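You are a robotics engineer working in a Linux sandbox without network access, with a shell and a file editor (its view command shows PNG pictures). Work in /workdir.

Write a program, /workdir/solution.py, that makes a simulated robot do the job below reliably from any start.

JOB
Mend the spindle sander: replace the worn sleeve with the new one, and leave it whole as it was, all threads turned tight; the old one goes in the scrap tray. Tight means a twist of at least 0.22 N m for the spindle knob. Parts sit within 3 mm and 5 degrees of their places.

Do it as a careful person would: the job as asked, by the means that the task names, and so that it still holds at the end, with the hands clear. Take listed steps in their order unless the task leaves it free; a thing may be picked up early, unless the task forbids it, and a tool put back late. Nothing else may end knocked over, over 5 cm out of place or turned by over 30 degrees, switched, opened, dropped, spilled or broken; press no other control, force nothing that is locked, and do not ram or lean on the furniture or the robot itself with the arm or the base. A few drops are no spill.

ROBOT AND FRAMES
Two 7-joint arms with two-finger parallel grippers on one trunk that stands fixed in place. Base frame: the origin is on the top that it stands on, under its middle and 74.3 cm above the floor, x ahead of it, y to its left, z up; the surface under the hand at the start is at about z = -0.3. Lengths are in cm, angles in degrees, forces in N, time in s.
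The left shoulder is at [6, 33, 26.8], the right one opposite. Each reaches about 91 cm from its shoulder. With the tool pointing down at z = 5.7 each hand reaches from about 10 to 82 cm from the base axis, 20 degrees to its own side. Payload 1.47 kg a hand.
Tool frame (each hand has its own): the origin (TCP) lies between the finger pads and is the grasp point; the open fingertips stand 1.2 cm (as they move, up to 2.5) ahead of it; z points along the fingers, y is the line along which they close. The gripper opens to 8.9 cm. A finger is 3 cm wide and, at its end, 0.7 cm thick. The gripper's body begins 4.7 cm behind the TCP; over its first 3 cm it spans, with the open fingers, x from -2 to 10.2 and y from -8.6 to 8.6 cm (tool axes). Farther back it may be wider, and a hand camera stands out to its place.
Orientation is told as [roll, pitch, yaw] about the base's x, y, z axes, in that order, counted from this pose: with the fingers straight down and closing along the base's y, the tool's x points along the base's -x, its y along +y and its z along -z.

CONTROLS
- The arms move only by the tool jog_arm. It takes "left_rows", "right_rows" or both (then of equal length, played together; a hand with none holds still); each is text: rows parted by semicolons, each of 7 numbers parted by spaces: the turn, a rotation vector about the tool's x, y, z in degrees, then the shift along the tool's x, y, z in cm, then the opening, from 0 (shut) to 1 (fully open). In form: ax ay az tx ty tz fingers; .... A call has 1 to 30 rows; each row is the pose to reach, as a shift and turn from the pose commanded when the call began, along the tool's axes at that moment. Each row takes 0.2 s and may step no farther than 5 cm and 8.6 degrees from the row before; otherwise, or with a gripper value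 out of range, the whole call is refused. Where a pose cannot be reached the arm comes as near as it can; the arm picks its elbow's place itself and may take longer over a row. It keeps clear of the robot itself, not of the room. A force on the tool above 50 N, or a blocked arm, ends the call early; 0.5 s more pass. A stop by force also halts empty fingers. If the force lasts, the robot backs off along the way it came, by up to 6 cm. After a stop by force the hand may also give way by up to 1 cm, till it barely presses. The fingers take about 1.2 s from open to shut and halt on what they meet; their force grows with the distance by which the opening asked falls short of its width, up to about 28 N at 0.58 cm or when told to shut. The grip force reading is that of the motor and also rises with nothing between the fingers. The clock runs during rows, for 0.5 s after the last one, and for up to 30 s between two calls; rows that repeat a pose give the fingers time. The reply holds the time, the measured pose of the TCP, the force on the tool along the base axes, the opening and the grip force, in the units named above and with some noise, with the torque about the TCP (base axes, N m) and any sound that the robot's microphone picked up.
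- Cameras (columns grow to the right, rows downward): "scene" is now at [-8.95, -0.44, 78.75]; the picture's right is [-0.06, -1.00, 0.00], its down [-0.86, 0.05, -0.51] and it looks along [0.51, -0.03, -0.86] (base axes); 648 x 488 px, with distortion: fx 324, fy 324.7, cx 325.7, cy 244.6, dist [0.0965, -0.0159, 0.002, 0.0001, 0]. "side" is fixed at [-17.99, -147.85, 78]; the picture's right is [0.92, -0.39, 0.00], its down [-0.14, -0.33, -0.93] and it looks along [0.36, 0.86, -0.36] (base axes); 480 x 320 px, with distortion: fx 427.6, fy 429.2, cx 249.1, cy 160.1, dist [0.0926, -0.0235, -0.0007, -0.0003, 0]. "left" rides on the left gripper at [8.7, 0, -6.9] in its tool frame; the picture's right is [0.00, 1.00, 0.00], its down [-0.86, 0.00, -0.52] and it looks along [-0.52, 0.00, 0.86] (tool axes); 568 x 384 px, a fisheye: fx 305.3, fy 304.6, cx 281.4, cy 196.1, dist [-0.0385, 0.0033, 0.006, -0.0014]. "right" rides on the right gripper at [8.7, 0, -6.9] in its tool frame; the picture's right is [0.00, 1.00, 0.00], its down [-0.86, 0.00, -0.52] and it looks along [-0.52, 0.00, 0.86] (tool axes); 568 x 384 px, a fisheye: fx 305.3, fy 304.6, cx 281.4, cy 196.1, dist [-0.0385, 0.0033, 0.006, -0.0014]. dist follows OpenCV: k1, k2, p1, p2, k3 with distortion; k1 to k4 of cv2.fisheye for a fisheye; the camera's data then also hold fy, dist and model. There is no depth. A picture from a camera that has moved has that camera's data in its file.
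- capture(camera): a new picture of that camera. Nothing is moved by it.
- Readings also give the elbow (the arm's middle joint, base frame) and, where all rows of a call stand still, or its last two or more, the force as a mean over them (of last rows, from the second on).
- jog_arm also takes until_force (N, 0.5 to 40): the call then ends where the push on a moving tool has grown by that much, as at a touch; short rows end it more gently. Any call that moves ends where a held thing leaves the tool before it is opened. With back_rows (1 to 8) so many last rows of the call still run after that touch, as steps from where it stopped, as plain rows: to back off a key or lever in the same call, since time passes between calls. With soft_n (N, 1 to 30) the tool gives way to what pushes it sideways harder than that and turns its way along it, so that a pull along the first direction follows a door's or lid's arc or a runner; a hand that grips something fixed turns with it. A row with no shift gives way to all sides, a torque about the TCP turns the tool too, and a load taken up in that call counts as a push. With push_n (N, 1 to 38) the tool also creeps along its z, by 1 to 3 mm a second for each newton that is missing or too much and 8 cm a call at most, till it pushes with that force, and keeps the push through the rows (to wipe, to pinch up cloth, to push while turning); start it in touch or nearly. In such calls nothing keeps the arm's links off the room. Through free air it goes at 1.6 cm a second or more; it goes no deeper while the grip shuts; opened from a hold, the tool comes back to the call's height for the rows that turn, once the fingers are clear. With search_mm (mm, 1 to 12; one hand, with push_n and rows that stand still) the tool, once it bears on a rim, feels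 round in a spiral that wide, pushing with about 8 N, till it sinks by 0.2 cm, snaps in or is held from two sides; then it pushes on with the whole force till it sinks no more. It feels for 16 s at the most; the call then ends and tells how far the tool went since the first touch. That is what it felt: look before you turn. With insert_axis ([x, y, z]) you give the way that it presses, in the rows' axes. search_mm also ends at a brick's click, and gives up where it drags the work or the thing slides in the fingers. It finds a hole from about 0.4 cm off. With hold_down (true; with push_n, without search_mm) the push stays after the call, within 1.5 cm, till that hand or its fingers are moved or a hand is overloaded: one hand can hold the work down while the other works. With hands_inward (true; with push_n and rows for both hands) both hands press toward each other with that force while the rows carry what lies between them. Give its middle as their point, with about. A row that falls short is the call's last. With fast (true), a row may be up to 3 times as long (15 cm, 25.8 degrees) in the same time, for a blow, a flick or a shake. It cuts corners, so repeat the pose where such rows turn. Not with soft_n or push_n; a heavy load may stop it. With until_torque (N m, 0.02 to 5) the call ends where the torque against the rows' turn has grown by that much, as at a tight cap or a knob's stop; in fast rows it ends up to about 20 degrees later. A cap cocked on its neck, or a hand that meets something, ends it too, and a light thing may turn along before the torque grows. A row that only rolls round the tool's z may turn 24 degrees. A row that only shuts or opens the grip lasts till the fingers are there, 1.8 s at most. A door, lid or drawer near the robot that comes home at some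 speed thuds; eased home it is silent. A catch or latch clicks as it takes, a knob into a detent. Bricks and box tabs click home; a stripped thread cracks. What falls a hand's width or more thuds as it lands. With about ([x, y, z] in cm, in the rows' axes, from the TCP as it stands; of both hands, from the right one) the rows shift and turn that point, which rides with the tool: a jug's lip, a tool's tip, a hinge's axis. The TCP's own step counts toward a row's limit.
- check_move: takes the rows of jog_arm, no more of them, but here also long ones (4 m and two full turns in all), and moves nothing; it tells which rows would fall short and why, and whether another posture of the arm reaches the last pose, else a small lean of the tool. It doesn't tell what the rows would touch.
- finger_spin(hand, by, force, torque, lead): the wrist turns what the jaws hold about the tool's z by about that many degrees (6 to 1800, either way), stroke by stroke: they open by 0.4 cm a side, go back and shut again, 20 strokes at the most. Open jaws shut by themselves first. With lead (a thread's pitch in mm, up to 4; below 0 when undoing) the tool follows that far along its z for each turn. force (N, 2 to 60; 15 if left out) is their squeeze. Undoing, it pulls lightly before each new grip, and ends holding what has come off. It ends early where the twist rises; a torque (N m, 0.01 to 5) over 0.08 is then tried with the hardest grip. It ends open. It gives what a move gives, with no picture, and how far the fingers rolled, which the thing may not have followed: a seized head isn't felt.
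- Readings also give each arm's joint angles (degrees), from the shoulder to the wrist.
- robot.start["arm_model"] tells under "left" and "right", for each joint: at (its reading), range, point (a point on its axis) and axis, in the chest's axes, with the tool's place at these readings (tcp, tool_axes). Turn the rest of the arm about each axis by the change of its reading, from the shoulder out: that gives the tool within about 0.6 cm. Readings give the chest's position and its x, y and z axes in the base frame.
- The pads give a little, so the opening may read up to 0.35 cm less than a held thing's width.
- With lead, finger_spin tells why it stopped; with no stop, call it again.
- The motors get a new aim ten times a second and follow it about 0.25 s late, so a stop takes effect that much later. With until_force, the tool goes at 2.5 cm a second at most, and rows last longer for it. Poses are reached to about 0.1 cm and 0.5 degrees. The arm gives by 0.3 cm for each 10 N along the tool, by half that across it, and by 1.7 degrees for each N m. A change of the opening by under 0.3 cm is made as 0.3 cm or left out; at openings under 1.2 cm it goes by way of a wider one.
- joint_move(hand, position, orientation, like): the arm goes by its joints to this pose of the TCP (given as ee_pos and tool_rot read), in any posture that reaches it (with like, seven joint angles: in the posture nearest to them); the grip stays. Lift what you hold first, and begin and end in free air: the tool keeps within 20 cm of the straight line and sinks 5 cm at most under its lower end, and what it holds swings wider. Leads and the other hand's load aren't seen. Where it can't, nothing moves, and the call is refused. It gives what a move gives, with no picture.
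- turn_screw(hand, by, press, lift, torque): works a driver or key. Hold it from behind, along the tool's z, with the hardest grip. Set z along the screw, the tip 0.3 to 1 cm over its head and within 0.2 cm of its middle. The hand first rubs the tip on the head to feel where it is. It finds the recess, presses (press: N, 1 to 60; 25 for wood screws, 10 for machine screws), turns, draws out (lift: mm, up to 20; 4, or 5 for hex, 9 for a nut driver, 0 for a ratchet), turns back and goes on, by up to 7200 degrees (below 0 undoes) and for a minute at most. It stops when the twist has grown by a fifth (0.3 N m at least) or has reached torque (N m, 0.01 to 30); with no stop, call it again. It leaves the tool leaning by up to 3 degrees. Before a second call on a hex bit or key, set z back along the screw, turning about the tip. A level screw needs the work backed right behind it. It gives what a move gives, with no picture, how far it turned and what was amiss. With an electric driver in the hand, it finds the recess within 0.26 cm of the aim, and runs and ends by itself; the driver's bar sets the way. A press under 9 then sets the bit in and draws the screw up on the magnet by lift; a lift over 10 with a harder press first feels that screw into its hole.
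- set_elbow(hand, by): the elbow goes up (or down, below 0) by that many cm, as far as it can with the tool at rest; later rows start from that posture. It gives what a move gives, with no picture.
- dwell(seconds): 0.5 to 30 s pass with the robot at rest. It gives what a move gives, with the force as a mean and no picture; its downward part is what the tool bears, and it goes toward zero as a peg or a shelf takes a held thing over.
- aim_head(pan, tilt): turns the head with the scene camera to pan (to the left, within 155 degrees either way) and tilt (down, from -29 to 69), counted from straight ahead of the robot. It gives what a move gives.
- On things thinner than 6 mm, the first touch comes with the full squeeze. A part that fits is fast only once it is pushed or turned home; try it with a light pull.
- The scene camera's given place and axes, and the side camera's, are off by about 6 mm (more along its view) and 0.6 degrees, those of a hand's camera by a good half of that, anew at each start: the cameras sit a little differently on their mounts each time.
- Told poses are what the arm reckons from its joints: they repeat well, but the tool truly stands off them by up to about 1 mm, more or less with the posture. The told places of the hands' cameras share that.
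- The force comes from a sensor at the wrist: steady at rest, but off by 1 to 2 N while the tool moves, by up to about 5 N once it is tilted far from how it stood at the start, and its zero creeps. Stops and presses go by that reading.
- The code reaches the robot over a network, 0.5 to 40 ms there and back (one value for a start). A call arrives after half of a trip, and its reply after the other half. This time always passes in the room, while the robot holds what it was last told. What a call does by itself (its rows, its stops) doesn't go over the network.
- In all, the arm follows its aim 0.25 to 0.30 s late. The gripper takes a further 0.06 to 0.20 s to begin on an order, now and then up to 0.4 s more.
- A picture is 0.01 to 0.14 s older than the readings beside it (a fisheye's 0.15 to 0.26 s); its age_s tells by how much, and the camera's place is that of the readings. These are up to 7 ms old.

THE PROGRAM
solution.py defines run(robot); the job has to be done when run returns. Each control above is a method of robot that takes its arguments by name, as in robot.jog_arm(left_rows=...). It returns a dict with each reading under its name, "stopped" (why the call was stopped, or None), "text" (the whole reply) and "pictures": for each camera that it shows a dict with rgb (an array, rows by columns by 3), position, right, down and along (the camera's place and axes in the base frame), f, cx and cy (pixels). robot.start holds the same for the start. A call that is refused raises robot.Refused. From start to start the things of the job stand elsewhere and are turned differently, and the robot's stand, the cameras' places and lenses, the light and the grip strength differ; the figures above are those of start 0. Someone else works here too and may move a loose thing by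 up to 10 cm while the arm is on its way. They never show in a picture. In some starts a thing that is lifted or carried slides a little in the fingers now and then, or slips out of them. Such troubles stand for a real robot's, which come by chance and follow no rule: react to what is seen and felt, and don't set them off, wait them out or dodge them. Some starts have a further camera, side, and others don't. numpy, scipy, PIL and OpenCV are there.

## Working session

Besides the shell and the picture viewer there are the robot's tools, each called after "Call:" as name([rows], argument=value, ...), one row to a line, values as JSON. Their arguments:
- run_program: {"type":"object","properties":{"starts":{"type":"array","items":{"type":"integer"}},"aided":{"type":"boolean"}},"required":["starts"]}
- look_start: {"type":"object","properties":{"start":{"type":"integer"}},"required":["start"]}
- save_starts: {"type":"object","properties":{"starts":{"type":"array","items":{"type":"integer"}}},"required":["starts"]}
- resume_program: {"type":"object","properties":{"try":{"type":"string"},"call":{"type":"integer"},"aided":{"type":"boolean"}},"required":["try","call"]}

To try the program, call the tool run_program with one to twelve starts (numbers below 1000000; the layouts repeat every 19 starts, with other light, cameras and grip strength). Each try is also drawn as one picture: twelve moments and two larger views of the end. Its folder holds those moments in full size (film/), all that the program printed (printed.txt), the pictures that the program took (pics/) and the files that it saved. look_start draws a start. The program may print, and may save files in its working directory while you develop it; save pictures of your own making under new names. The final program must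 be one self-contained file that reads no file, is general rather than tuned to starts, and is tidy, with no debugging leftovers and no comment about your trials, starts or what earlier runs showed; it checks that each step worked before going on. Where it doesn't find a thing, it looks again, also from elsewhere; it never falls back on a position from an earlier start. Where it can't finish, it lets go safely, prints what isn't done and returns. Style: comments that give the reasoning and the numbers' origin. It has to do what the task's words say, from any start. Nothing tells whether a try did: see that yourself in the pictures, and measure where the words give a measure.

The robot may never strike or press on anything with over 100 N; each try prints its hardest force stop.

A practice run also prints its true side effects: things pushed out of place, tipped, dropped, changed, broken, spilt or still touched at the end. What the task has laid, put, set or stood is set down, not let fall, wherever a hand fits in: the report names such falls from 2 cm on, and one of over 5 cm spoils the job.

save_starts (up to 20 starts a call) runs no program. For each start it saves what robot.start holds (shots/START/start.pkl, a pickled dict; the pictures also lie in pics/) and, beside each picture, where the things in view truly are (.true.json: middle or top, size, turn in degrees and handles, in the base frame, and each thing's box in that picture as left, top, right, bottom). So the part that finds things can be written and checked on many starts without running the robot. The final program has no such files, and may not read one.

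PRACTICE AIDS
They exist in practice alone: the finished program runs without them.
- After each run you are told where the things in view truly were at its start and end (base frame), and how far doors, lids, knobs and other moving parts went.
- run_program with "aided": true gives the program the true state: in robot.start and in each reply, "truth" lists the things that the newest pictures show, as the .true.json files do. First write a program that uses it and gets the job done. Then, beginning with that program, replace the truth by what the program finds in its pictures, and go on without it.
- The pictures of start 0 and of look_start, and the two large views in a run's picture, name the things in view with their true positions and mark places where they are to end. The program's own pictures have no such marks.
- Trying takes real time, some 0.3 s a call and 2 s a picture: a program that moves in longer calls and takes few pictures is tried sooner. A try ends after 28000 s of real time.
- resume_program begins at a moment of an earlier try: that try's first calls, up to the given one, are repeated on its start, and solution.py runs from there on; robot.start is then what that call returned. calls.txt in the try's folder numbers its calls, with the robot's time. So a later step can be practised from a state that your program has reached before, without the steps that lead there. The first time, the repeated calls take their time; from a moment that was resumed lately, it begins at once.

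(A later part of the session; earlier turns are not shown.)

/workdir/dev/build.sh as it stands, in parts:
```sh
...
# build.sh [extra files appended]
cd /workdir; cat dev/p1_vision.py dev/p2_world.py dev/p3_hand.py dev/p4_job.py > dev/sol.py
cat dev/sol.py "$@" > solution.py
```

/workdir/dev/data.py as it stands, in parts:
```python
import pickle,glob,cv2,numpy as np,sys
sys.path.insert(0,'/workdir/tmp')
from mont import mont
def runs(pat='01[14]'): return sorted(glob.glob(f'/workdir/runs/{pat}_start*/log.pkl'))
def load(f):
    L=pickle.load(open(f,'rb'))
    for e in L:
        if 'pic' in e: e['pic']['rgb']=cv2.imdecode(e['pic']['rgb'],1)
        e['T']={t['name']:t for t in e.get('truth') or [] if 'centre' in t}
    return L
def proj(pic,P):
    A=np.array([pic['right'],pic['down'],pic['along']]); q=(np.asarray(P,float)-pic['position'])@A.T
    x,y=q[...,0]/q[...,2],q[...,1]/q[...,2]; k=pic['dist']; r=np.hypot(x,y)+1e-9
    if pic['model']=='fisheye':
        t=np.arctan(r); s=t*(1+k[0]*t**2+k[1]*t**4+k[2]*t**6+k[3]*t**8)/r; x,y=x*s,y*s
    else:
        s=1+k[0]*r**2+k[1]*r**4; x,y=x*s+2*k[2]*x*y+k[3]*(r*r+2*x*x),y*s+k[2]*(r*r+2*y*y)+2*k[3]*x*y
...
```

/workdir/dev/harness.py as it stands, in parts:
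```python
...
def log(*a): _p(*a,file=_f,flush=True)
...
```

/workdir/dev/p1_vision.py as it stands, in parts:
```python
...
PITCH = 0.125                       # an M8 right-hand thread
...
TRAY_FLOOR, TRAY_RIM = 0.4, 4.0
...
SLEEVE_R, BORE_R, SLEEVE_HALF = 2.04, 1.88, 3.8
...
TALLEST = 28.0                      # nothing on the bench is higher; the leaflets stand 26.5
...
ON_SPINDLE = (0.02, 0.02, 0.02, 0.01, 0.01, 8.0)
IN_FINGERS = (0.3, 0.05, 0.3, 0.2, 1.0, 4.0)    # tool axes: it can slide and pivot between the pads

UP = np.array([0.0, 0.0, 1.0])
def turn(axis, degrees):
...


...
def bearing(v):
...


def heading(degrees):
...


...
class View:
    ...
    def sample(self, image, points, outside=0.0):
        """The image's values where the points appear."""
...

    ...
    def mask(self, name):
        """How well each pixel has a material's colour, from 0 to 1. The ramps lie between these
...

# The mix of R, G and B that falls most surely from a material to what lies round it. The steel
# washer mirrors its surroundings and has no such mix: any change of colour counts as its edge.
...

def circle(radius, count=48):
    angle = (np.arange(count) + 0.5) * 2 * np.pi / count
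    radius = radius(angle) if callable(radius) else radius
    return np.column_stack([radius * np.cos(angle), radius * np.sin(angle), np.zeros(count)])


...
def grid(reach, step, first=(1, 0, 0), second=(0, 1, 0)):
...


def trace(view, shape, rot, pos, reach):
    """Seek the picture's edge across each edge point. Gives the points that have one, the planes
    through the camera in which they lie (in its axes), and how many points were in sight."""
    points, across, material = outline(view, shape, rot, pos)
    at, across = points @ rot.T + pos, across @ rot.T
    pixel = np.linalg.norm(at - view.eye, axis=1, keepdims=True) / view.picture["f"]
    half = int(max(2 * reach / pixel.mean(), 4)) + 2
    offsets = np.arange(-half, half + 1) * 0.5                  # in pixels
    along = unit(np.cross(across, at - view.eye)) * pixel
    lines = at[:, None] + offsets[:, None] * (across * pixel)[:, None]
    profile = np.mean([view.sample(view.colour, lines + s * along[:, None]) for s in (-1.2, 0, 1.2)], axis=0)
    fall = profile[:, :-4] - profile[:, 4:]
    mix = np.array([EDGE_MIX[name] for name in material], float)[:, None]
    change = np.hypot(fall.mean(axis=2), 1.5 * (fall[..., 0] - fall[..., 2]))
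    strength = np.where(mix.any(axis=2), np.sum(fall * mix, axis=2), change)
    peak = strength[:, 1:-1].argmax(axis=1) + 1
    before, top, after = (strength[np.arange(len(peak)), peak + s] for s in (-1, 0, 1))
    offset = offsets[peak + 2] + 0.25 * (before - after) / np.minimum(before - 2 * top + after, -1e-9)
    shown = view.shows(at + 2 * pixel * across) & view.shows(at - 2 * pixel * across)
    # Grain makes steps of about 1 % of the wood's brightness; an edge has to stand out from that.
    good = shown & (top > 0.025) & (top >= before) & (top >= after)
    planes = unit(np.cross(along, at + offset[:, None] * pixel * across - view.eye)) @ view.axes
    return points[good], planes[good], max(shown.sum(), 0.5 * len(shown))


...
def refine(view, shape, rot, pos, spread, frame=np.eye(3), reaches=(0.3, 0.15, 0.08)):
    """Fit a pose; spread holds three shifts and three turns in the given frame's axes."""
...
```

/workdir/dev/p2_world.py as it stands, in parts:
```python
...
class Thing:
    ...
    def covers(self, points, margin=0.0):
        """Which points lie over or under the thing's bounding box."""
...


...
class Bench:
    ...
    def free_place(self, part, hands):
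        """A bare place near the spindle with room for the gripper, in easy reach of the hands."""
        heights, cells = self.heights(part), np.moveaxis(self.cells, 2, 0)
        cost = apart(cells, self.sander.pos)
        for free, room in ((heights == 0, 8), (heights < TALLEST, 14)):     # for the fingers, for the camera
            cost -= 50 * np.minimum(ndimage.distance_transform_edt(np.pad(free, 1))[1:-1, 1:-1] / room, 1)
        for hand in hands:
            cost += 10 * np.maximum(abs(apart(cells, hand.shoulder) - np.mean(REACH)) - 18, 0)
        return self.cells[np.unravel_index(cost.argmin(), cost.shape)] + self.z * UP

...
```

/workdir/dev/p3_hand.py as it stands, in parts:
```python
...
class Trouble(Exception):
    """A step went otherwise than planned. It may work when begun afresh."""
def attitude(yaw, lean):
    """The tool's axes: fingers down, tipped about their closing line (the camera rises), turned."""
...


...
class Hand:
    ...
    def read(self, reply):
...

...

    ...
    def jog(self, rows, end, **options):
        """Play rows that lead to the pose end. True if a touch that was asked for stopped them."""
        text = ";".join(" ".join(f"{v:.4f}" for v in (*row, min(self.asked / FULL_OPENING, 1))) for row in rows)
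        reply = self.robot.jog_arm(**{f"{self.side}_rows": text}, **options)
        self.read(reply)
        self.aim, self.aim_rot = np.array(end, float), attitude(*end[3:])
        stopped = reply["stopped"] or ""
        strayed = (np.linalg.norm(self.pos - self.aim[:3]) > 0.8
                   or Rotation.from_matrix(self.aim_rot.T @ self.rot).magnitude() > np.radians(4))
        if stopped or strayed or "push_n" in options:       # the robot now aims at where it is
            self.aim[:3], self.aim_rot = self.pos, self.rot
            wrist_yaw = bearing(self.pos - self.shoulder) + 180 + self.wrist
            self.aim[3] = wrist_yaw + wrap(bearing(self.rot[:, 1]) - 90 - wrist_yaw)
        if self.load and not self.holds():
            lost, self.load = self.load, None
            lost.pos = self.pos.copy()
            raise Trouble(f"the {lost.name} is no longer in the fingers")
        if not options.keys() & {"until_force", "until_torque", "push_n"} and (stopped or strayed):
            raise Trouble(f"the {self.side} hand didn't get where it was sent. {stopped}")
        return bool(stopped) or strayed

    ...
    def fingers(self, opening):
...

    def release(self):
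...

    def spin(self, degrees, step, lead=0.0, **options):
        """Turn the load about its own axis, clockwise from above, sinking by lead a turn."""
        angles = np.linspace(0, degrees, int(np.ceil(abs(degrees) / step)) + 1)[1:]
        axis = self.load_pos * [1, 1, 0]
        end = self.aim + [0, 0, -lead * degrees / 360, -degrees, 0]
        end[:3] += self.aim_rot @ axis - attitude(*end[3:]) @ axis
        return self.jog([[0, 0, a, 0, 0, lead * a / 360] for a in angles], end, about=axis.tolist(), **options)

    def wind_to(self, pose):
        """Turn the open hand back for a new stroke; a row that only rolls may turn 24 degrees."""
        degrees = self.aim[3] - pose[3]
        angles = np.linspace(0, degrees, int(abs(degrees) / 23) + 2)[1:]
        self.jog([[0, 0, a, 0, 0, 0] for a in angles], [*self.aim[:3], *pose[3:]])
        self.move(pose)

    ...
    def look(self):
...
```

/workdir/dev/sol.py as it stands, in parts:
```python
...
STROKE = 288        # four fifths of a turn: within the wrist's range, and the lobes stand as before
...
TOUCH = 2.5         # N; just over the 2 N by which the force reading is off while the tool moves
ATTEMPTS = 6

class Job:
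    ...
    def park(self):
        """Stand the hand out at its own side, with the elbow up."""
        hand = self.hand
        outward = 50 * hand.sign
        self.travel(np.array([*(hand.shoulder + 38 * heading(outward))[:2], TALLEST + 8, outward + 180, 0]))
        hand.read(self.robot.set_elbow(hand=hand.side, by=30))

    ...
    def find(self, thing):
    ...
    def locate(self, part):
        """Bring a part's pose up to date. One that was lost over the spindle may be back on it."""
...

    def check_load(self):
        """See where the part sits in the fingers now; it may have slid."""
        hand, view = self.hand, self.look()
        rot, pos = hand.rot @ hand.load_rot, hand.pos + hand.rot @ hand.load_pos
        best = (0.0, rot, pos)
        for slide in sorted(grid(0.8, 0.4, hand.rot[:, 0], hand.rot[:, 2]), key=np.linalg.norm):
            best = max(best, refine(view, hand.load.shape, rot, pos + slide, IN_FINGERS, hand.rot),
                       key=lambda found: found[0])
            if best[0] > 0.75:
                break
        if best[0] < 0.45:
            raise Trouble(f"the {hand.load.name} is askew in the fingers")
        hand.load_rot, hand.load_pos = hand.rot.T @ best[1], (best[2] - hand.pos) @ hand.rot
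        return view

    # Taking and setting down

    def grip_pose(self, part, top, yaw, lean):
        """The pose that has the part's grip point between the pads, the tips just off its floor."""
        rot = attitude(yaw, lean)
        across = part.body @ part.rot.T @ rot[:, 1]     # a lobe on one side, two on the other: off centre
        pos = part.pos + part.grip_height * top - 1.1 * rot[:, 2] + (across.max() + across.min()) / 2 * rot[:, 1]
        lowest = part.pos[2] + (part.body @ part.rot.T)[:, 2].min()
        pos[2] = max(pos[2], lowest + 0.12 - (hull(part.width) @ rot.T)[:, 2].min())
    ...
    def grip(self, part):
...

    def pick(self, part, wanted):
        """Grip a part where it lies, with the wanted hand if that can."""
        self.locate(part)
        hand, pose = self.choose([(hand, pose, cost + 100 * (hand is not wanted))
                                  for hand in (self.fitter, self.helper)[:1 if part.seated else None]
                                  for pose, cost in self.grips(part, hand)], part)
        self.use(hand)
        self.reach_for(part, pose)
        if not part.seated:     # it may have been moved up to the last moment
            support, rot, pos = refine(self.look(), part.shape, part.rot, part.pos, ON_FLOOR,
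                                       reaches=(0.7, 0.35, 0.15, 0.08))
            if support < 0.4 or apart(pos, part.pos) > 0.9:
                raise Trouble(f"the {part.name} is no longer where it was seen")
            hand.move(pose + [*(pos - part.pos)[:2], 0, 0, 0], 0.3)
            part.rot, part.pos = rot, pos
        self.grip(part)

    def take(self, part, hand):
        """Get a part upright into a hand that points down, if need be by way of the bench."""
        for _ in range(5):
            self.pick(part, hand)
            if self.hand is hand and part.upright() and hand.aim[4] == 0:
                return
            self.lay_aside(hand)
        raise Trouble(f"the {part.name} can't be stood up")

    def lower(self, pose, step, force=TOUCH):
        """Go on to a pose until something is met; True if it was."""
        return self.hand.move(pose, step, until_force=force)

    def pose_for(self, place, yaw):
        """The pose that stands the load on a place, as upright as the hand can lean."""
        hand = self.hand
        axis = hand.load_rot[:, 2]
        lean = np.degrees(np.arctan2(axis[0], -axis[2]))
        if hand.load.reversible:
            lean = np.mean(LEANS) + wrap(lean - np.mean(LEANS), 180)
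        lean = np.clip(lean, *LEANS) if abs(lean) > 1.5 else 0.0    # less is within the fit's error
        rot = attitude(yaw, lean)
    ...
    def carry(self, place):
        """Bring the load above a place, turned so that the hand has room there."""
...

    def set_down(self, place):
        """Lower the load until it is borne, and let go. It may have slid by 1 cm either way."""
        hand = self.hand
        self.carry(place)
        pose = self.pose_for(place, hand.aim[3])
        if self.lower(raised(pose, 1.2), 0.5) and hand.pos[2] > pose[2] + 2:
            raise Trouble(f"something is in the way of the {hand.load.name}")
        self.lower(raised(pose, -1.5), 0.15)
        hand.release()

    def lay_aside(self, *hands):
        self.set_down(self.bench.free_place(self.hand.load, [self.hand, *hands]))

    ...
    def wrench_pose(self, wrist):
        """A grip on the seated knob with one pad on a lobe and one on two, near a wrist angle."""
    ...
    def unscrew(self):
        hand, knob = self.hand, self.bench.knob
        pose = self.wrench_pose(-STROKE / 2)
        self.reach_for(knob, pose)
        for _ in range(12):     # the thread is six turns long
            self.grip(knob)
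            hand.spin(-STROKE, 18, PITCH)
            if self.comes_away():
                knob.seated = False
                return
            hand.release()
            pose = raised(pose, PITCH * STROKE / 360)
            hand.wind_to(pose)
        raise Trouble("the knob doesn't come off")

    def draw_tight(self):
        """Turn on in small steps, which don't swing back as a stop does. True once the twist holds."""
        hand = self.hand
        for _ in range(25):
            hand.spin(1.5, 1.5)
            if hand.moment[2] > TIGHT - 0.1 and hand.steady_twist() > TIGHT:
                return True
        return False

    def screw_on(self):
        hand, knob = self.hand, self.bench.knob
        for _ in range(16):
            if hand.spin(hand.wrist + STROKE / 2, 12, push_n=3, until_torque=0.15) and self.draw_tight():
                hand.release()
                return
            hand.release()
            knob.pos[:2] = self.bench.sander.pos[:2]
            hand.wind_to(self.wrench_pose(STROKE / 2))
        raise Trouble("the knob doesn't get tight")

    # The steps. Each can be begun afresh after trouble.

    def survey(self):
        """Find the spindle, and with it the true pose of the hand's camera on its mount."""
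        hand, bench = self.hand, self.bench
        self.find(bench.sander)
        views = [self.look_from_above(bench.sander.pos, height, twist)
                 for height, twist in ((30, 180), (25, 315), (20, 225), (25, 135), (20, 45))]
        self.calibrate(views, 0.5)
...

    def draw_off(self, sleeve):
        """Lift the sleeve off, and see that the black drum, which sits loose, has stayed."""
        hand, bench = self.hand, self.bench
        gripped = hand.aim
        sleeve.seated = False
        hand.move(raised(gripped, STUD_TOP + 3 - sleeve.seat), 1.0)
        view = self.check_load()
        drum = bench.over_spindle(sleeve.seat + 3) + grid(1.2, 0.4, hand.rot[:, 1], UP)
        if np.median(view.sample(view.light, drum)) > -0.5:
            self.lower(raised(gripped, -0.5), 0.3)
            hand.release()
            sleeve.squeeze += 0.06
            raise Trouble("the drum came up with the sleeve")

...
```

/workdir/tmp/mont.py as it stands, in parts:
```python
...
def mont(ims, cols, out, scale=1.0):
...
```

```bash
cd /workdir; grep -v "^    " runs/015_start0/log.txt | cut -c1-190 | head -90
```

```text
park
survey
find sander
  sight sander True match=([0.95], 1) pos=[33.96, -0.16, 0.0] tilt=0.0 err=[-0.04, -0.66, -12.3] truetilt=0
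  sight sander True match=([0.96], 1) pos=[34.13, 0.59, 0.03] tilt=0.0 err=[0.13, 0.09, -12.27] truetilt=0
  calibrate [33.96, 0.54, 0.08] mount=[0.11, 0.02, 0.05, -0.07, 0.09, 0.03] err=[-0.04, 0.04, 0.43] truetilt=0
  calibrate [33.96, 0.54, -0.29] mount=[0.11, -0.17, 0.37, -0.07, 0.09, 0.03] err=[-0.04, 0.04, 0.06] truetilt=0
  sight scrap tray False match=([0.02], 1) pos=False tilt=0.0 
  sight scrap tray True match=([0.54], 1) pos=[33.93, -21.64, -0.29] tilt=0.0 err=[0.23, -0.14, -1.99] truetilt=0
  sight new sleeve True match=([0.68], 1) pos=[37.71, 17.9, 3.51] tilt=0.0 err=[-0.19, 0.1, 0.01] truetilt=0
take_off knob
  locate knob seated=True sup=([0.79], 1) z=13.09 yaw=54
unscrew
  grip knob sup=([], 0) in=[-0.01, 0.14, 1.59]
  grip knob sup=([], 0) in=[0.0, 0.13, 1.58]
  grip knob sup=([], 0) in=[0.07, 0.14, 1.57]
  grip knob sup=([], 0) in=[0.01, 0.15, 1.57]
  grip knob sup=([], 0) in=[0.03, 0.17, 1.64]
  grip knob sup=([], 0) in=[-0.08, 0.17, 1.63]
  grip knob sup=([], 0) in=[-0.07, 0.17, 1.62]
set_down 
  choose left [18.2, 8.1, 2.6, 137.9, 0.0]
take_off washer
  locate washer seated=True sup=([], 0) z=12.20 yaw=0
pick washer 
  locate washer seated=True sup=([], 0) z=12.20 yaw=0
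  choose left [34.0, 0.5, 14.2, 90.0, 0.0]
  grip washer sup=([], 0) in=[-0.01, -0.06, 1.86]
set_down 
  choose left [17.9, -8.0, 2.0, 105.0, 0.0]
scrap worn sleeve
find scrap tray
  sight scrap tray True match=([0.45], 1) pos=[33.5, -21.54, -0.29] tilt=0.0 err=[-0.2, -0.04, -1.99] truetilt=0
pick worn sleeve 
  locate worn sleeve seated=True sup=([], 0) z=4.60 yaw=0
  choose left [34.0, 0.5, 11.3, 120.0, 0.0]
  grip worn sleeve sup=([], 0) in=[0.04, 0.05, 3.24]
draw_off worn sleeve
  check_load worn sleeve sup=([0.98], 1) in=[0.08, -0.01, 3.19] tilt=0.8 foot=[0.05, 0.01, 16.83] err=[-0.05, 0.01, 0.04] truetilt=0
set_down 
  choose left [33.5, -21.5, 7.1, 120.0, 0.0]
find worn sleeve
  sight worn sleeve True match=([0.54], 1) pos=[33.62, -21.6, 3.92] tilt=0.0 err=[0.02, -0.0, 0.02] truetilt=0
  sight scrap tray False match=([0.12], 1) pos=[33.5, -21.54, -0.29] tilt=0.0 err=[-0.2, -0.04, -1.99] truetilt=0
put_on new sleeve
find new sleeve
  sight new sleeve True match=([0.66], 1) pos=[37.87, 17.79, 3.51] tilt=0.0 err=[-0.03, -0.01, 0.01] truetilt=0
  locate new sleeve seated=False sup=([], 0) z=0.00 yaw=-0
pick new sleeve 
find new sleeve
  sight new sleeve True match=([0.64], 1) pos=[37.87, 17.8, 3.51] tilt=0.0 err=[-0.03, 0.0, 0.01] truetilt=0
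  locate new sleeve seated=False sup=([], 0) z=0.00 yaw=0
  choose left [37.9, 17.8, 6.7, 150.1, 0.0]
  grip new sleeve sup=([0.92], 1) in=[0.01, 0.07, 3.21]
  choose left [34.0, 0.6, 20.5, 135.1, 0.0]
slip_on
  check_load new sleeve sup=([1.0], 1) in=[-0.09, -0.03, 3.28] tilt=0.1 foot=[-0.04, 0.15, 14.71] err=[0.02, -0.01, -0.08] truetilt=0
  check_load new sleeve sup=([1.0], 1) in=[-0.28, -0.01, 3.5] tilt=0.8 foot=[-0.15, 0.14, 14.1] err=[-0.13, 0.12, -0.29] truetilt=0
PRINT Trouble: the new sleeve is askew in the fingers
set_down 
  choose left [34.1, 17.8, 7.0, 135.0, 0.0]
put_on new sleeve
find new sleeve
  sight new sleeve True match=([0.65], 1) pos=[34.03, 17.93, 3.51] tilt=0.0 err=[0.03, 0.03, 0.01] truetilt=0
  locate new sleeve seated=False sup=([], 0) z=0.00 yaw=0
pick new sleeve 
find new sleeve
  sight new sleeve True match=([0.66], 1) pos=[34.02, 17.93, 3.51] tilt=0.0 err=[0.02, 0.03, 0.01] truetilt=0
  locate new sleeve seated=False sup=([], 0) z=0.00 yaw=0
  choose left [34.0, 17.9, 6.7, 150.1, 0.0]
  grip new sleeve sup=([0.93], 1) in=[-0.01, 0.07, 3.2]
  choose left [34.0, 0.6, 20.5, 150.1, 0.0]
slip_on
  check_load new sleeve sup=([1.0], 1) in=[-0.1, -0.01, 3.29] tilt=0.4 foot=[0.0, 0.11, 14.7] err=[0.04, -0.04, -0.09] truetilt=0
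  check_load new sleeve sup=([0.5, 0.49, 0.49], 25) in=[-0.88, 0.0, 3.86] tilt=0.8 foot=[-0.68, 0.42, 3.91] err=[-0.66, 0.34, -0.68] truetilt=0
PRINT Trouble: the new sleeve doesn't go down to its seat
set_down 
  choose left [34.8, 17.5, 7.4, 150.2, 0.0]
put_on new sleeve
find new sleeve
  sight new sleeve True match=([0.65], 1) pos=[34.72, 17.58, 3.52] tilt=0.0 err=[0.02, -0.02, 0.02] truetilt=0
  locate new sleeve seated=False sup=([], 0) z=0.01 yaw=-0
pick new sleeve 
find new sleeve
  sight new sleeve True match=([0.66], 1) pos=[34.7, 17.57, 3.51] tilt=0.0 err=[0.0, -0.03, 0.01] truetilt=0
  locate new sleeve seated=False sup=([], 0) z=0.00 yaw=0
  choose left [34.7, 17.6, 6.7, 150.1, 0.0]
  grip new sleeve sup=([0.9], 1) in=[-0.04, -0.01, 3.24]
  choose left [34.0, 0.5, 20.6, 150.1, 0.0]
slip_on
```

```bash
cd /workdir && L=runs/015_start0/log.txt; sed -n 1,7p $L | cut -c1-220; grep -m1 -A12 "^slip_on" $L | cut -c1-220; grep -m1 -A9 "^screw_on" $L | cut -c1-260; grep -m1 -A22 "^unscrew" $L | cut -c1-170|tail -14
cat > tmp/pics.py <<'E'
import sys; sys.path.insert(0,'dev')
from data import *
L=load(f'runs/{sys.argv[1]}/log.pkl'); idx=[int(a) for a in sys.argv[2:]]
mont([L[i]['pic']['rgb'][...,::-1] for i in idx],min(3,len(idx)),'tmp/m.png',0.9)
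E
python3 tmp/pics.py 015_start0 $(grep -m1 -A12 "^slip_on" $L | grep -o "pic#[0-9]*" | cut -c5-)
```

```text
    1 pic#0 scene
park
    2 jog r  t=4.1 p=[40.57, -39.13, 28.19] r=[-0.1, 0.3, -111.3] f=[-0.1, 0.0, -0.2] mz=0.0 o=8.88 g=0.0 q3,7=-31,-64  
    3 jog r  t=8.1 p=[30.4, -62.13, 35.91] r=[-0.2, 0.1, 130.2] f=[0.1, 0.7, 0.3] mz=0.0 o=8.88 g=0.0 q3,7=-34,12  
    4 set r {'hand': 'right', 'by': 30} t=9.2 p=[30.44, -62.08, 35.91] r=[-0.2, 0.0, 130.2] f=[-0.2, 0.5, 0.0] mz=0.0 o=8.88 g=0.0 q3,7=-23,8  
    5 set l {'hand': 'left', 'by': 30} t=10.1 p=[36.38, 14.36, 40.13] r=[0.0, 0.0, 0.0] f=[0.1, -0.1, 0.2] mz=0.0 o=8.88 g=0.1 q3,7=-13,-143  
survey
slip_on
    134 pic#16 left
  check_load new sleeve sup=([1.0], 1) in=[-0.09, -0.03, 3.28] tilt=0.1 foot=[-0.04, 0.15, 14.71] err=[0.02, -0.01, -0.08] truetilt=0
    135 jog l  t=240.6 p=[33.96, 0.51, 21.09] r=[0.1, 0.0, 135.0] f=[0.1, 0.1, 0.3] mz=0.02 o=4.03 g=8.8 q3,7=5,4  
    137 pic#17 left
  check_load new sleeve sup=([1.0], 1) in=[-0.28, -0.01, 3.5] tilt=0.8 foot=[-0.15, 0.14, 14.1] err=[-0.13, 0.12, -0.29] truetilt=0
    138 jog l  t=242.5 p=[34.07, 0.36, 21.35] r=[0.1, 0.0, 135.0] f=[0.0, 0.1, 0.1] mz=0.01 o=4.03 g=8.2 q3,7=5,4  
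    139 jog l {'until_force': 2.5} t=246.7 p=[34.08, 0.37, 18.65] r=[0.1, -0.1, 135.0] f=[0.3, 0.1, 0.5] mz=0.02 o=4.03 g=8.2 q3,7=6,4  
    140 jog l {'until_force': 2.5} t=250.9 p=[34.1, 0.37, 15.94] r=[0.1, -0.1, 135.0] f=[0.3, 0.0, 0.2] mz=0.02 o=4.16 g=10.9 q3,7=6,4  
    141 jog l {'until_force': 2.5} t=255.1 p=[34.12, 0.41, 13.31] r=[0.1, -0.1, 135.0] f=[0.4, -0.1, 0.4] mz=0.01 o=4.16 g=10.5 q3,7=6,4  
    142 jog l {'until_force': 2.5} t=258.9 p=[34.11, 0.41, 11.32] r=[0.1, 0.0, 135.0] f=[0.2, -0.1, 0.9] mz=0.02 o=4.16 g=11.1 q3,7=6,4 stopped in row 16 (left hand): the force on the tool changed by as much as was asked
    144 pic#18 left
PRINT Trouble: the new sleeve is askew in the fingers
screw_on
    306 jog l {'push_n': 3, 'until_torque': 0.15} t=541.1 p=[33.93, 0.49, 16.19] r=[0.0, 0.0, -12.6] f=[-2.7, 1.3, 1.8] mz=0.03 o=3.8 g=27.3 q3,7=18,-144  
    307 jog l  t=542.7 p=[33.93, 0.49, 16.19] r=[-0.1, 0.0, -12.7] f=[0.1, 0.4, 0.1] mz=0.0 o=5.25 g=0.0 q3,7=18,-144  
    308 jog l  t=546.1 p=[34.04, 0.42, 16.12] r=[0.2, 0.2, -69.1] f=[0.3, 0.4, -0.1] mz=0.01 o=5.25 g=0.0 q3,7=27,159  
    309 jog l  t=546.9 p=[33.9, 0.42, 16.25] r=[0.3, 0.1, -69.4] f=[0.1, 0.3, 0.1] mz=0.01 o=5.25 g=0.0 q3,7=27,159  
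    310 jog l {'push_n': 3, 'until_torque': 0.15} t=552.7 p=[33.98, 0.44, 13.13] r=[0.4, -0.3, -12.7] f=[0.2, 0.3, 0.1] mz=0.01 o=5.25 g=0.0 q3,7=22,-143  
    311 jog l  t=553.5 p=[34.07, 0.55, 13.1] r=[0.4, -0.3, -14.2] f=[0.2, 0.7, 0.1] mz=0.01 o=5.25 g=0.2 q3,7=22,-144  
    312 jog l  t=554.3 p=[34.05, 0.54, 13.09] r=[0.4, -0.3, -15.6] f=[0.3, 0.4, 0.2] mz=0.01 o=5.25 g=0.1 q3,7=22,-146  
    313 jog l  t=555.1 p=[34.06, 0.54, 13.09] r=[0.4, -0.2, -16.8] f=[0.3, 0.4, 0.1] mz=0.01 o=5.25 g=0.1 q3,7=22,-147  
    314 jog l  t=555.9 p=[34.06, 0.53, 13.2] r=[0.4, -0.2, -18.3] f=[0.3, 0.4, 0.2] mz=0.01 o=5.25 g=0.0 q3,7=22,-148  
    44 jog l  t=76.0 p=[33.84, 0.53, 15.75] r=[-0.1, 0.0, -0.4] f=[0.1, 0.1, 0.0] mz=0.01 o=5.04 g=0.1 q3,7=16,-132  
    45 jog l  t=76.8 p=[33.95, 0.43, 15.74] r=[-0.1, 0.0, -0.3] f=[-0.1, 0.0, 0.2] mz=0.01 o=5.04 g=0.1 q3,7=16,-132  
    46 jog l  t=78.2 p=[33.95, 0.4, 15.74] r=[-0.2, 0.0, -0.3] f=[-0.1, -1.2, 0.5] mz=0.0 o=3.67 g=27.9 q3,7=16,-132  
  grip knob sup=([], 0) in=[0.0, 0.13, 1.58]
    47 jog l  t=82.0 p=[33.82, 0.5, 15.86] r=[-0.2, 0.0, -72.2] f=[-3.4, -1.1, 1.1] mz=-0.02 o=3.67 g=27.6 q3,7=24,156  
    48 jog l {'until_force': 5} t=83.3 p=[33.82, 0.5, 15.86] r=[-0.2, 0.0, -72.0] f=[-1.0, -1.2, 0.2] mz=0.05 o=3.67 g=27.3 q3,7=24,156 stopped in row 4 (left hand): the 
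    49 jog l  t=84.5 p=[33.84, 0.53, 15.85] r=[-0.2, 0.0, -72.5] f=[0.0, 0.2, 0.2] mz=0.02 o=5.04 g=0.0 q3,7=24,156  
    50 jog l  t=87.7 p=[33.92, 0.52, 15.82] r=[0.1, -0.1, -0.6] f=[0.0, 0.0, 0.2] mz=0.01 o=5.04 g=0.1 q3,7=17,-132  
    51 jog l  t=88.5 p=[34.0, 0.42, 15.84] r=[0.1, -0.1, -0.4] f=[-0.1, 0.1, 0.4] mz=0.01 o=5.04 g=0.1 q3,7=18,-132  
    52 jog l  t=89.9 p=[34.0, 0.4, 15.85] r=[0.0, -0.1, -0.4] f=[-0.1, -0.8, 0.9] mz=0.01 o=3.67 g=27.7 q3,7=18,-132  
  grip knob sup=([], 0) in=[0.07, 0.14, 1.57]
    53 jog l  t=93.7 p=[33.83, 0.45, 15.95] r=[0.0, -0.1, -72.4] f=[0.6, -1.8, 0.5] mz=0.02 o=3.67 g=28.0 q3,7=26,156  
    54 jog l {'until_force': 5} t=95.2 p=[33.83, 0.45, 15.95] r=[0.0, -0.1, -72.5] f=[0.0, -0.7, 0.2] mz=0.05 o=3.67 g=27.8 q3,7=26,156 stopped in row 5 (left hand): the 
    55 jog l  t=96.3 p=[33.83, 0.45, 15.94] r=[0.0, -0.1, -72.5] f=[0.0, 0.1, 0.2] mz=0.02 o=5.04 g=0.0 q3,7=26,156  
```

View /workdir/tmp/m.png

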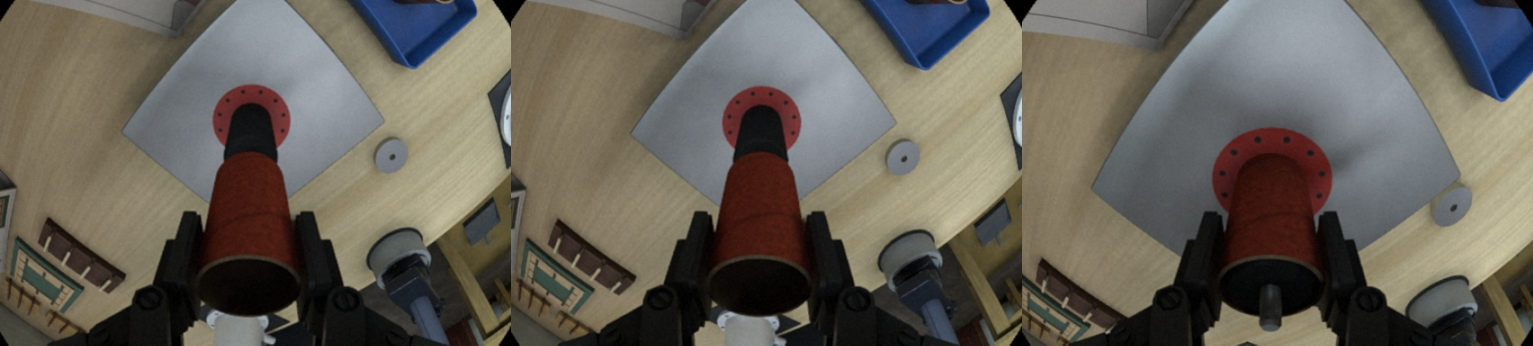

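```bash
cd /workdir && cat > dev/ed.py <<'E'
def sub(f,a,b):
    p='/workdir/dev/'+{'1':'p1_vision.py','2':'p2_world.py','3':'p3_hand.py','4':'p4_job.py','h':'harness.py'}[str(f)]
    s=open(p).read(); assert s.count(a)==1,(s.count(a),a); open(p,'w').write(s.replace(a,b))
def span(f,a,z,b):
    p='/workdir/dev/'+{'1':'p1_vision.py','2':'p2_world.py','3':'p3_hand.py','4':'p4_job.py','h':'harness.py'}[str(f)]
    s=open(p).read(); assert s.count(a)==1,(s.count(a),a); i=s.index(a); j=s.index(z,i+1) if z else len(s); open(p,'w').write(s[:i]+b+s[j:])
E
cd dev && python3 - <<'E'
from ed import *
span(1,"# The mix of R, G and B","def circle",'''# The mix of R, G and B that falls most surely from a material to what lies round it, and how much
# any change of colour counts: the washer mirrors its surroundings, the red sleeve stands in a red ring.
EDGE_MIX = {"ring": (1, -1, 0, 0), "new": (1, -1, 0, 0.4), "brass": (0.5, 0.5, -1, 0), "tray": (-1, 0, 1, 0),
            "worn": (-0.3, -0.4, -0.3, 0), "knob": (-0.6, -0.4, 0, 0), "hollow": (-0.4, -0.4, -0.2, 0),
            "steel": (0, 0, 0, 1)}


''')
sub(1,"np.where(mix.any(axis=2), np.sum(fall * mix, axis=2), change)","np.maximum(np.sum(fall * mix[..., :3], axis=2), change * mix[..., 3])")
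sub(1,"IN_FINGERS = (0.3, 0.05, 0.3, 0.2, 1.0, 4.0)    # tool axes: it can slide and pivot between the pads",
"AS_GRIPPED = (0.05, 0.05, 0.001, 0.01, 0.01, 4.0)   # tool axes: at the height at which it was taken\nSLID = (0.3, 0.05, 0.3, 0.01, 0.15, 4.0)            # tool axes: moved along the pads")
sub(2,"((heights == 0, 8), (heights < TALLEST, 14))","((heights == 0, 9), (heights < TALLEST, 18))")
sub(3,"lost.pos = self.pos.copy()","lost.pos, lost.seated = self.pos.copy(), False")
span(3,"    def spin(","    def wind_to",'''    def spin(self, centre, degrees, step, lead=0.0, **options):
        """Turn about the upright through centre, clockwise from above, sinking by lead a turn."""
        angles = np.linspace(0, degrees, int(np.ceil(abs(degrees) / step)) + 1)[1:]
        about = (centre - self.aim[:3]) * [1, 1, 0] @ self.aim_rot
        end = self.aim + [0, 0, -lead * degrees / 360, -degrees, 0]
        end[:3] += self.aim_rot @ about - attitude(*end[3:]) @ about
        return self.jog([[0, 0, a, 0, 0, lead * a / 360] for a in angles], end, about=about.tolist(), **options)

''')
span(4,"    def check_load","    # Taking and",'''    def check_load(self):
        """See where the part sits in the fingers. One picture tells its distance only to 1 mm, so
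        the height at which it was gripped is kept unless it is seen to have slid."""
        hand, view = self.hand, self.look()
        shape, rot, pos = hand.load.shape, hand.rot @ hand.load_rot, hand.pos + hand.rot @ hand.load_pos
        best = refine(view, shape, rot, pos, AS_GRIPPED, hand.rot)
        if best[0] < 0.7 or abs((best[2] - pos) @ hand.rot[:, 0]) > 0.12:
            best = (0.0, rot, pos)
            for slide in sorted(grid(0.8, 0.4, hand.rot[:, 0], hand.rot[:, 2]), key=np.linalg.norm):
                best = max(best, refine(view, shape, rot, pos + slide, SLID, hand.rot), key=lambda found: found[0])
                if best[0] > 0.8:
                    break
        if best[0] < 0.45:
            raise Trouble(f"the {hand.load.name} is askew in the fingers")
        hand.load_rot, hand.load_pos = hand.rot.T @ best[1], (best[2] - hand.pos) @ hand.rot
        return view

''')
sub(4,"outward + 180, 0]))","outward + twist, 0]))")
sub(4,"        outward = 50 * hand.sign\n","        outward, twist = 50 * hand.sign, np.clip(hand.aim[3] - bearing(hand.pos - hand.shoulder), 60, 300)\n")
sub(4,'''with the wanted hand if that can."""
        self.locate(part)
''','''with the wanted hand if that can."""
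''')
sub(4,'''            self.lay_aside(hand)
        raise''','''            self.lay_aside(hand)
            self.locate(part)
        raise''')
sub(4,'''        hand = self.hand
        yaws =''','''        hand = self.hand
        hand.load.seated = False
        yaws =''')
sub(4,'''        self.carry(place)
        pose = self.pose_for''','''        pose = self.pose_for''')
sub(4,'''        self.set_down(self.bench.free_place(self.hand.load, [self.hand, *hands]))''','''        place = self.bench.free_place(self.hand.load, [self.hand, *hands])
        self.carry(place)
        self.set_down(place)''')
sub(4,"hand.spin(-STROKE, 18, PITCH)","hand.spin(self.bench.sander.pos, -STROKE, 18, PITCH)")
sub(4,"hand.spin(1.5, 1.5)","hand.spin(self.bench.sander.pos, 1.5, 1.5)")
span(4,"    def screw_on","    # The steps",'''    def screw_on(self):
        hand, knob, spindle = self.hand, self.bench.knob, self.bench.sander.pos
        for _ in range(16):
            stiff = hand.spin(spindle, hand.wrist + STROKE / 2, 12, push_n=3, until_torque=0.15)
            tight = stiff and self.draw_tight()
            hand.release()
            if tight:
                return
            knob.pos[:2] = spindle[:2]
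            hand.wind_to(self.wrench_pose(STROKE / 2))
            self.grip(knob)
        raise Trouble("the knob doesn't get tight")

''')
span(4,'''            self.lay_aside(hand)
            self.pick(sleeve''',"    def draw_off",'''            self.lay_aside(hand)
            self.locate(sleeve)
            self.pick(sleeve, hand)
        nearer = np.clip(beyond, 0, 3) * heading(bearing(hand.shoulder - bench.tray.pos)) * (hand is self.fitter)
        place = bench.tray.pos + nearer + TRAY_FLOOR * UP
        self.carry(place)
        view = self.look()
        if view.sample(view.mask("tray"), place + circle(SLEEVE_R)).mean() < 0.7:
            raise Trouble("the scrap tray is no longer where it was seen")
        self.set_down(place)
        self.find(sleeve)
        if not bench.tray.covers(sleeve.pos, -1):
            raise Trouble("the worn sleeve isn't in the tray")

''')
sub(4,"ATTEMPTS = 6","ATTEMPTS = 3")
E
cd .. && dev/build.sh dev/harness.py
```

```text
(no output)
```

Call:
run_program(starts=[0,1,16], aided=true)

```text
start 0: the program ran to its end; ended at 943 s after 739 calls; force stops 0; side effects: none; picture: runs/016_start0/film.png
truly, at the start (base frame, cm): new sleeve middle [37.9, 17.8, 3.5], turned 21.0 degrees; drum washer middle [34.0, 0.5, 12.3], turned -91.0 degrees; spindle knob middle [34.0, 0.4, 14.0], turned -91.0 degrees; worn sleeve middle [34.0, 0.5, 8.1], turned -91.0 degrees; scrap tray top [33.7, -21.5, 0.1], turned -91.0 degrees; leaflet middle [56.5, -19.7, 13.0], turned -85.0 degrees; scrap tray middle [33.7, -21.5, 1.7], turned -91.0 degrees
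truly, at the end (base frame, cm): new sleeve middle [34.1, 0.6, 8.1], turned 7.0 degrees; drum washer middle [33.9, 0.5, 12.3], turned -88.0 degrees; spindle knob middle [34.0, 0.4, 14.0], turned -100.0 degrees; worn sleeve middle [33.5, -21.4, 3.9], turned -76.0 degrees; scrap tray top [33.7, -21.5, 0.1], turned -91.0 degrees; scrap tray middle [33.7, -21.5, 1.7], turned -91.0 degrees; leaflet middle [56.5, -19.7, 13.0], turned -85.0 degrees
Trouble: the washer is no longer where it was seen
The sander has its new sleeve and the knob is tight; the worn sleeve is in the scrap tray.

start 1: the program ran to its end; ended at 251 s after 140 calls; force stops 4, the hardest at 57 N; side effects: sleeve new is still touched; picture: runs/016_start1/film.png
truly, at the start (base frame, cm): new sleeve middle [17.1, 27.2, 3.2], turned -20.0 degrees; drum washer middle [22.2, 4.1, 12.0], turned -87.0 degrees; spindle knob middle [22.2, 4.0, 13.7], turned -87.0 degrees; worn sleeve middle [22.2, 4.1, 7.8], turned -87.0 degrees; scrap tray top [23.2, -17.8, -0.2], turned -87.0 degrees; leaflet middle [43.6, -21.1, 12.6], turned -85.0 degrees; pale diagonal middle [31.1, 46.1, 1.3], turned -87.0 degrees; pale diagonal middle [26.6, 45.9, 1.3], turned -87.0 degrees; pale diagonal middle [22.1, 45.7, 1.3], turned -87.0 degrees; diagonal holder middle [24.3, 45.8, 0.2], turned -87.0 degrees; pale diagonal middle [17.6, 45.5, 1.3], turned -87.0 degrees
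truly, at the end (base frame, cm): rubber drum middle [22.1, 4.2, 7.7], turned -88.0 degrees; new sleeve middle [51.9, 15.5, 17.5], turned -25.0 degrees; drum washer middle [42.0, 18.1, -0.2], turned -102.0 degrees; spindle knob middle [32.2, 22.1, 0.6], turned 8.0 degrees; worn sleeve middle [23.3, -17.8, 3.6], turned -58.0 degrees; scrap tray top [23.2, -17.8, -0.2], turned -87.0 degrees; leaflet middle [43.6, -21.1, 12.6], turned -85.0 degrees; pale diagonal middle [31.1, 46.1, 1.3], turned -87.0 degrees; pale diagonal middle [26.6, 45.9, 1.3], turned -87.0 degrees
Trouble: the left hand didn't get where it was sent. stopped in row 15 (left hand): the force on the
Trouble: the left hand didn't get where it was sent. stopped in row 4 (left hand): the force on the 
Trouble: the left hand didn't get where it was sent. stopped in row 4 (left hand): the force on the 
Not done: put on the new sleeve; put back the washer; screw the knob tight.
Trouble: the left hand didn't get where it was sent. 
Trouble: the left hand didn't get where it was sent. stopped in row 3 (left hand): the force on the 
Trouble: the left hand didn't get where it was sent. 
Not done: draw the hands clear.

start 16: the program ran to its end; ended at 181 s after 99 calls; force stops 0; side effects: none; picture: runs/016_start16/film.png
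truly, at the start (base frame, cm): new sleeve middle [36.6, 5.0, 3.1], turned 69.0 degrees; drum washer middle [26.7, -7.3, 11.9], turned -93.0 degrees; spindle knob middle [26.7, -7.5, 13.6], turned -93.0 degrees; worn sleeve middle [26.7, -7.3, 7.7], turned -93.0 degrees; scrap tray top [25.7, -29.3, -0.3], turned -93.0 degrees; leaflet middle [46.2, -36.2, 12.5], turned -96.0 degrees; scrap tray middle [25.7, -29.3, 1.3], turned -93.0 degrees
truly, at the end (base frame, cm): rubber drum middle [26.7, -7.3, 7.6], turned -93.0 degrees; new sleeve middle [36.6, 5.0, 3.1], turned 69.0 degrees; drum washer middle [48.0, 3.0, -0.3], turned -93.0 degrees; spindle knob middle [26.1, 11.2, 0.5], turned 123.0 degrees; worn sleeve middle [26.7, -7.3, 7.7], turned -93.0 degrees; scrap tray top [25.7, -29.3, -0.3], turned -93.0 degrees; scrap tray middle [25.7, -29.3, 1.3], turned -93.0 degrees; leaflet middle [46.2, -36.2, 12.5], turned -96.0 degrees
Trouble: the left hand didn't get where it was sent. 
Trouble: the left hand didn't get where it was sent. 
Trouble: the left hand didn't get where it was sent. 
Not done: put the worn sleeve in the scrap tray; put on the new sleeve; put back the washer; screw t
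Trouble: the left hand didn't get where it was sent. 
Trouble: the left hand didn't get where it was sent. 
Trouble: the left hand didn't get where it was sent. 
Not done: draw the hands clear.
```

```bash
cd /workdir; grep -A32 "^put_on new" runs/016_start1/log.txt | head -36 | cut -c1-210; echo; grep -A8 "^scrap" runs/016_start16/log.txt | head -12| cut -c1-210;  sed -n 3,6p runs/016_start16/log.txt | cut -c1-200
```

```text
put_on new sleeve
find new sleeve
    115 jog l  t=214.7 p=[30.81, 0.33, 25.56] r=[0.2, 0.0, 127.3] f=[-0.4, -0.3, 0.1] mz=0.01 o=5.49 g=0.0 q3,7=48,-13  
    116 jog l  t=217.5 p=[26.52, 22.77, 17.37] r=[-0.2, -0.2, 153.5] f=[-0.4, 0.2, 0.1] mz=0.0 o=5.49 g=0.1 q3,7=26,-20  
    118 pic#13 left
  sight new sleeve True match=([0.63], 1) pos=[17.16, 27.28, 3.18] tilt=0.0 err=[0.06, 0.08, -0.02] truetilt=0
  locate new sleeve seated=False sup=([], 0) z=0.02 yaw=-0
pick new sleeve 
  choose left [17.4, 27.1, 6.3, 149.9, -15.0]
    120 jog l  t=221.0 p=[17.26, 27.08, 30.07] r=[-0.1, -15.0, 150.2] f=[-0.5, -0.6, -0.1] mz=-0.01 o=5.49 g=0.1 q3,7=16,-23  
    121 jog l {'until_force': 4} t=224.8 p=[17.3, 27.11, 22.15] r=[-0.1, -15.1, 150.1] f=[-0.6, -0.1, -0.2] mz=0.0 o=5.49 g=0.1 q3,7=19,-22  
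    122 jog l {'until_force': 4} t=228.6 p=[17.31, 27.13, 14.29] r=[-0.1, -15.1, 150.1] f=[-0.4, -0.1, -0.2] mz=0.0 o=5.49 g=0.1 q3,7=24,-21  
    123 jog l {'until_force': 4} t=233.8 p=[17.24, 27.14, 6.4] r=[-0.2, -15.1, 150.2] f=[-0.3, -0.3, 0.1] mz=0.0 o=5.49 g=0.0 q3,7=-71,46  
    125 pic#14 left
    126 jog l  t=235.7 p=[17.41, 27.04, 6.42] r=[-0.1, -15.1, 150.1] f=[-0.3, -0.2, -0.2] mz=0.01 o=5.49 g=0.1 q3,7=-71,46  
    127 jog l  t=236.9 p=[17.42, 27.05, 6.42] r=[-0.1, -15.1, 150.2] f=[-0.2, 0.0, 0.3] mz=0.01 o=4.08 g=4.7 q3,7=-71,46  
  grip new sleeve sup=([0.95], 1) in=[0.64, 0.04, 3.16]
  choose left [53.2, 14.9, 6.4, 149.9, -15.1]
    129 jog l  t=240.7 p=[21.71, 24.99, 21.24] r=[-0.1, -15.2, 150.1] f=[-0.3, -0.2, -0.5] mz=0.0 o=4.08 g=4.6 q3,7=-46,50  
    130 jog l  t=244.3 p=[51.67, 15.24, 20.8] r=[-0.9, -12.8, 149.2] f=[-0.6, -0.1, -0.2] mz=0.01 o=4.08 g=4.5 q3,7=-86,28 stopped in row 15 (left hand): the force on the tool passed its limit at 57 N (the read
PRINT Trouble: the left hand didn't get where it was sent. stopped in row 15 (left hand): the force on the tool passed its limit at 57 N (the readings are from after the stop); the commanded pose is now the mea
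  choose left [53.2, 14.9, 6.4, 149.0, -15.1]
    132 jog l  t=245.8 p=[51.7, 15.29, 20.83] r=[-0.5, -12.9, 148.0] f=[-0.7, -0.3, -0.6] mz=0.0 o=4.08 g=4.6 q3,7=-87,27 stopped in row 4 (left hand): the force on the tool passed its limit at 53 N (the readin
PRINT Trouble: the left hand didn't get where it was sent. stopped in row 4 (left hand): the force on the tool passed its limit at 53 N (the readings are from after the stop); the commanded pose is now the meas
  choose left [53.2, 14.9, 6.4, 147.9, -15.1]
    134 jog l  t=247.3 p=[51.78, 15.27, 20.78] r=[-0.4, -13.4, 147.3] f=[-0.7, 0.1, -0.7] mz=0.01 o=4.08 g=4.8 q3,7=-87,26 stopped in row 4 (left hand): the force on the tool passed its limit at 54 N (the readi
PRINT Trouble: the left hand didn't get where it was sent. stopped in row 4 (left hand): the force on the tool passed its limit at 54 N (the readings are from after the stop); the commanded pose is now the meas
PRINT Not done: put on the new sleeve; put back the washer; screw the knob tight.
  choose left [53.2, 14.9, 6.4, 147.2, -15.1]
    136 jog l  t=248.8 p=[51.93, 15.37, 20.72] r=[-0.6, -13.6, 146.5] f=[-41.2, 20.0, -1.1] mz=-0.23 o=4.08 g=4.4 q3,7=-88,24  ['stops so far: 3, the hardest at 57 N']
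PRINT Trouble: the left hand didn't get where it was sent. 
  choose left [53.2, 14.9, 6.4, 146.4, -15.1]
    138 jog l  t=249.8 p=[51.9, 15.38, 20.98] r=[0.0, -14.4, 145.8] f=[-0.3, 0.6, 0.0] mz=0.02 o=4.08 g=4.4 q3,7=-88,24 stopped in row 3 (left hand): the force on the tool passed its limit at 53 N (the readings

scrap worn sleeve
find scrap tray
    93 jog l  t=173.5 p=[44.03, -5.6, 26.11] r=[-0.1, -0.4, 160.6] f=[-0.2, 0.3, 0.1] mz=0.0 o=6.21 g=0.1 q3,7=20,29  
    94 jog l  t=176.2 p=[26.26, -23.99, 25.4] r=[0.2, -0.1, 111.7] f=[-0.1, 0.2, 0.0] mz=0.0 o=6.21 g=0.1 q3,7=32,11  
PRINT Trouble: the left hand didn't get where it was sent. 
scrap worn sleeve
find scrap tray
    95 jog l  t=177.3 p=[26.21, -23.92, 25.37] r=[0.2, -0.1, 111.8] f=[-0.3, 0.1, -0.3] mz=0.0 o=6.21 g=0.0 q3,7=32,11  
PRINT Trouble: the left hand didn't get where it was sent. 
scrap worn sleeve
find scrap tray
    96 jog l  t=178.5 p=[26.21, -23.92, 25.37] r=[0.2, -0.1, 111.8] f=[0.0, 0.3, -0.1] mz=0.01 o=6.21 g=0.0 q3,7=32,11  
    2 jog r  t=3.2 p=[30.45, -62.07, 36.0] r=[0.2, 0.1, 10.1] f=[-0.1, 0.2, 0.0] mz=0.0 o=8.87 g=0.0 q3,7=19,114  
    3 set r {'hand': 'right', 'by': 30} t=4.1 p=[30.45, -62.07, 36.0] r=[0.2, 0.1, 10.1] f=[0.2, 0.2, 0.1] mz=0.0 o=8.87 g=0.0 q3,7=19,114  
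    4 set l {'hand': 'left', 'by': 30} t=4.9 p=[46.26, -0.12, 35.23] r=[0.0, 0.1, -0.1] f=[0.1, 0.1, 0.1] mz=0.0 o=8.87 g=0.1 q3,7=16,-139  
survey
```

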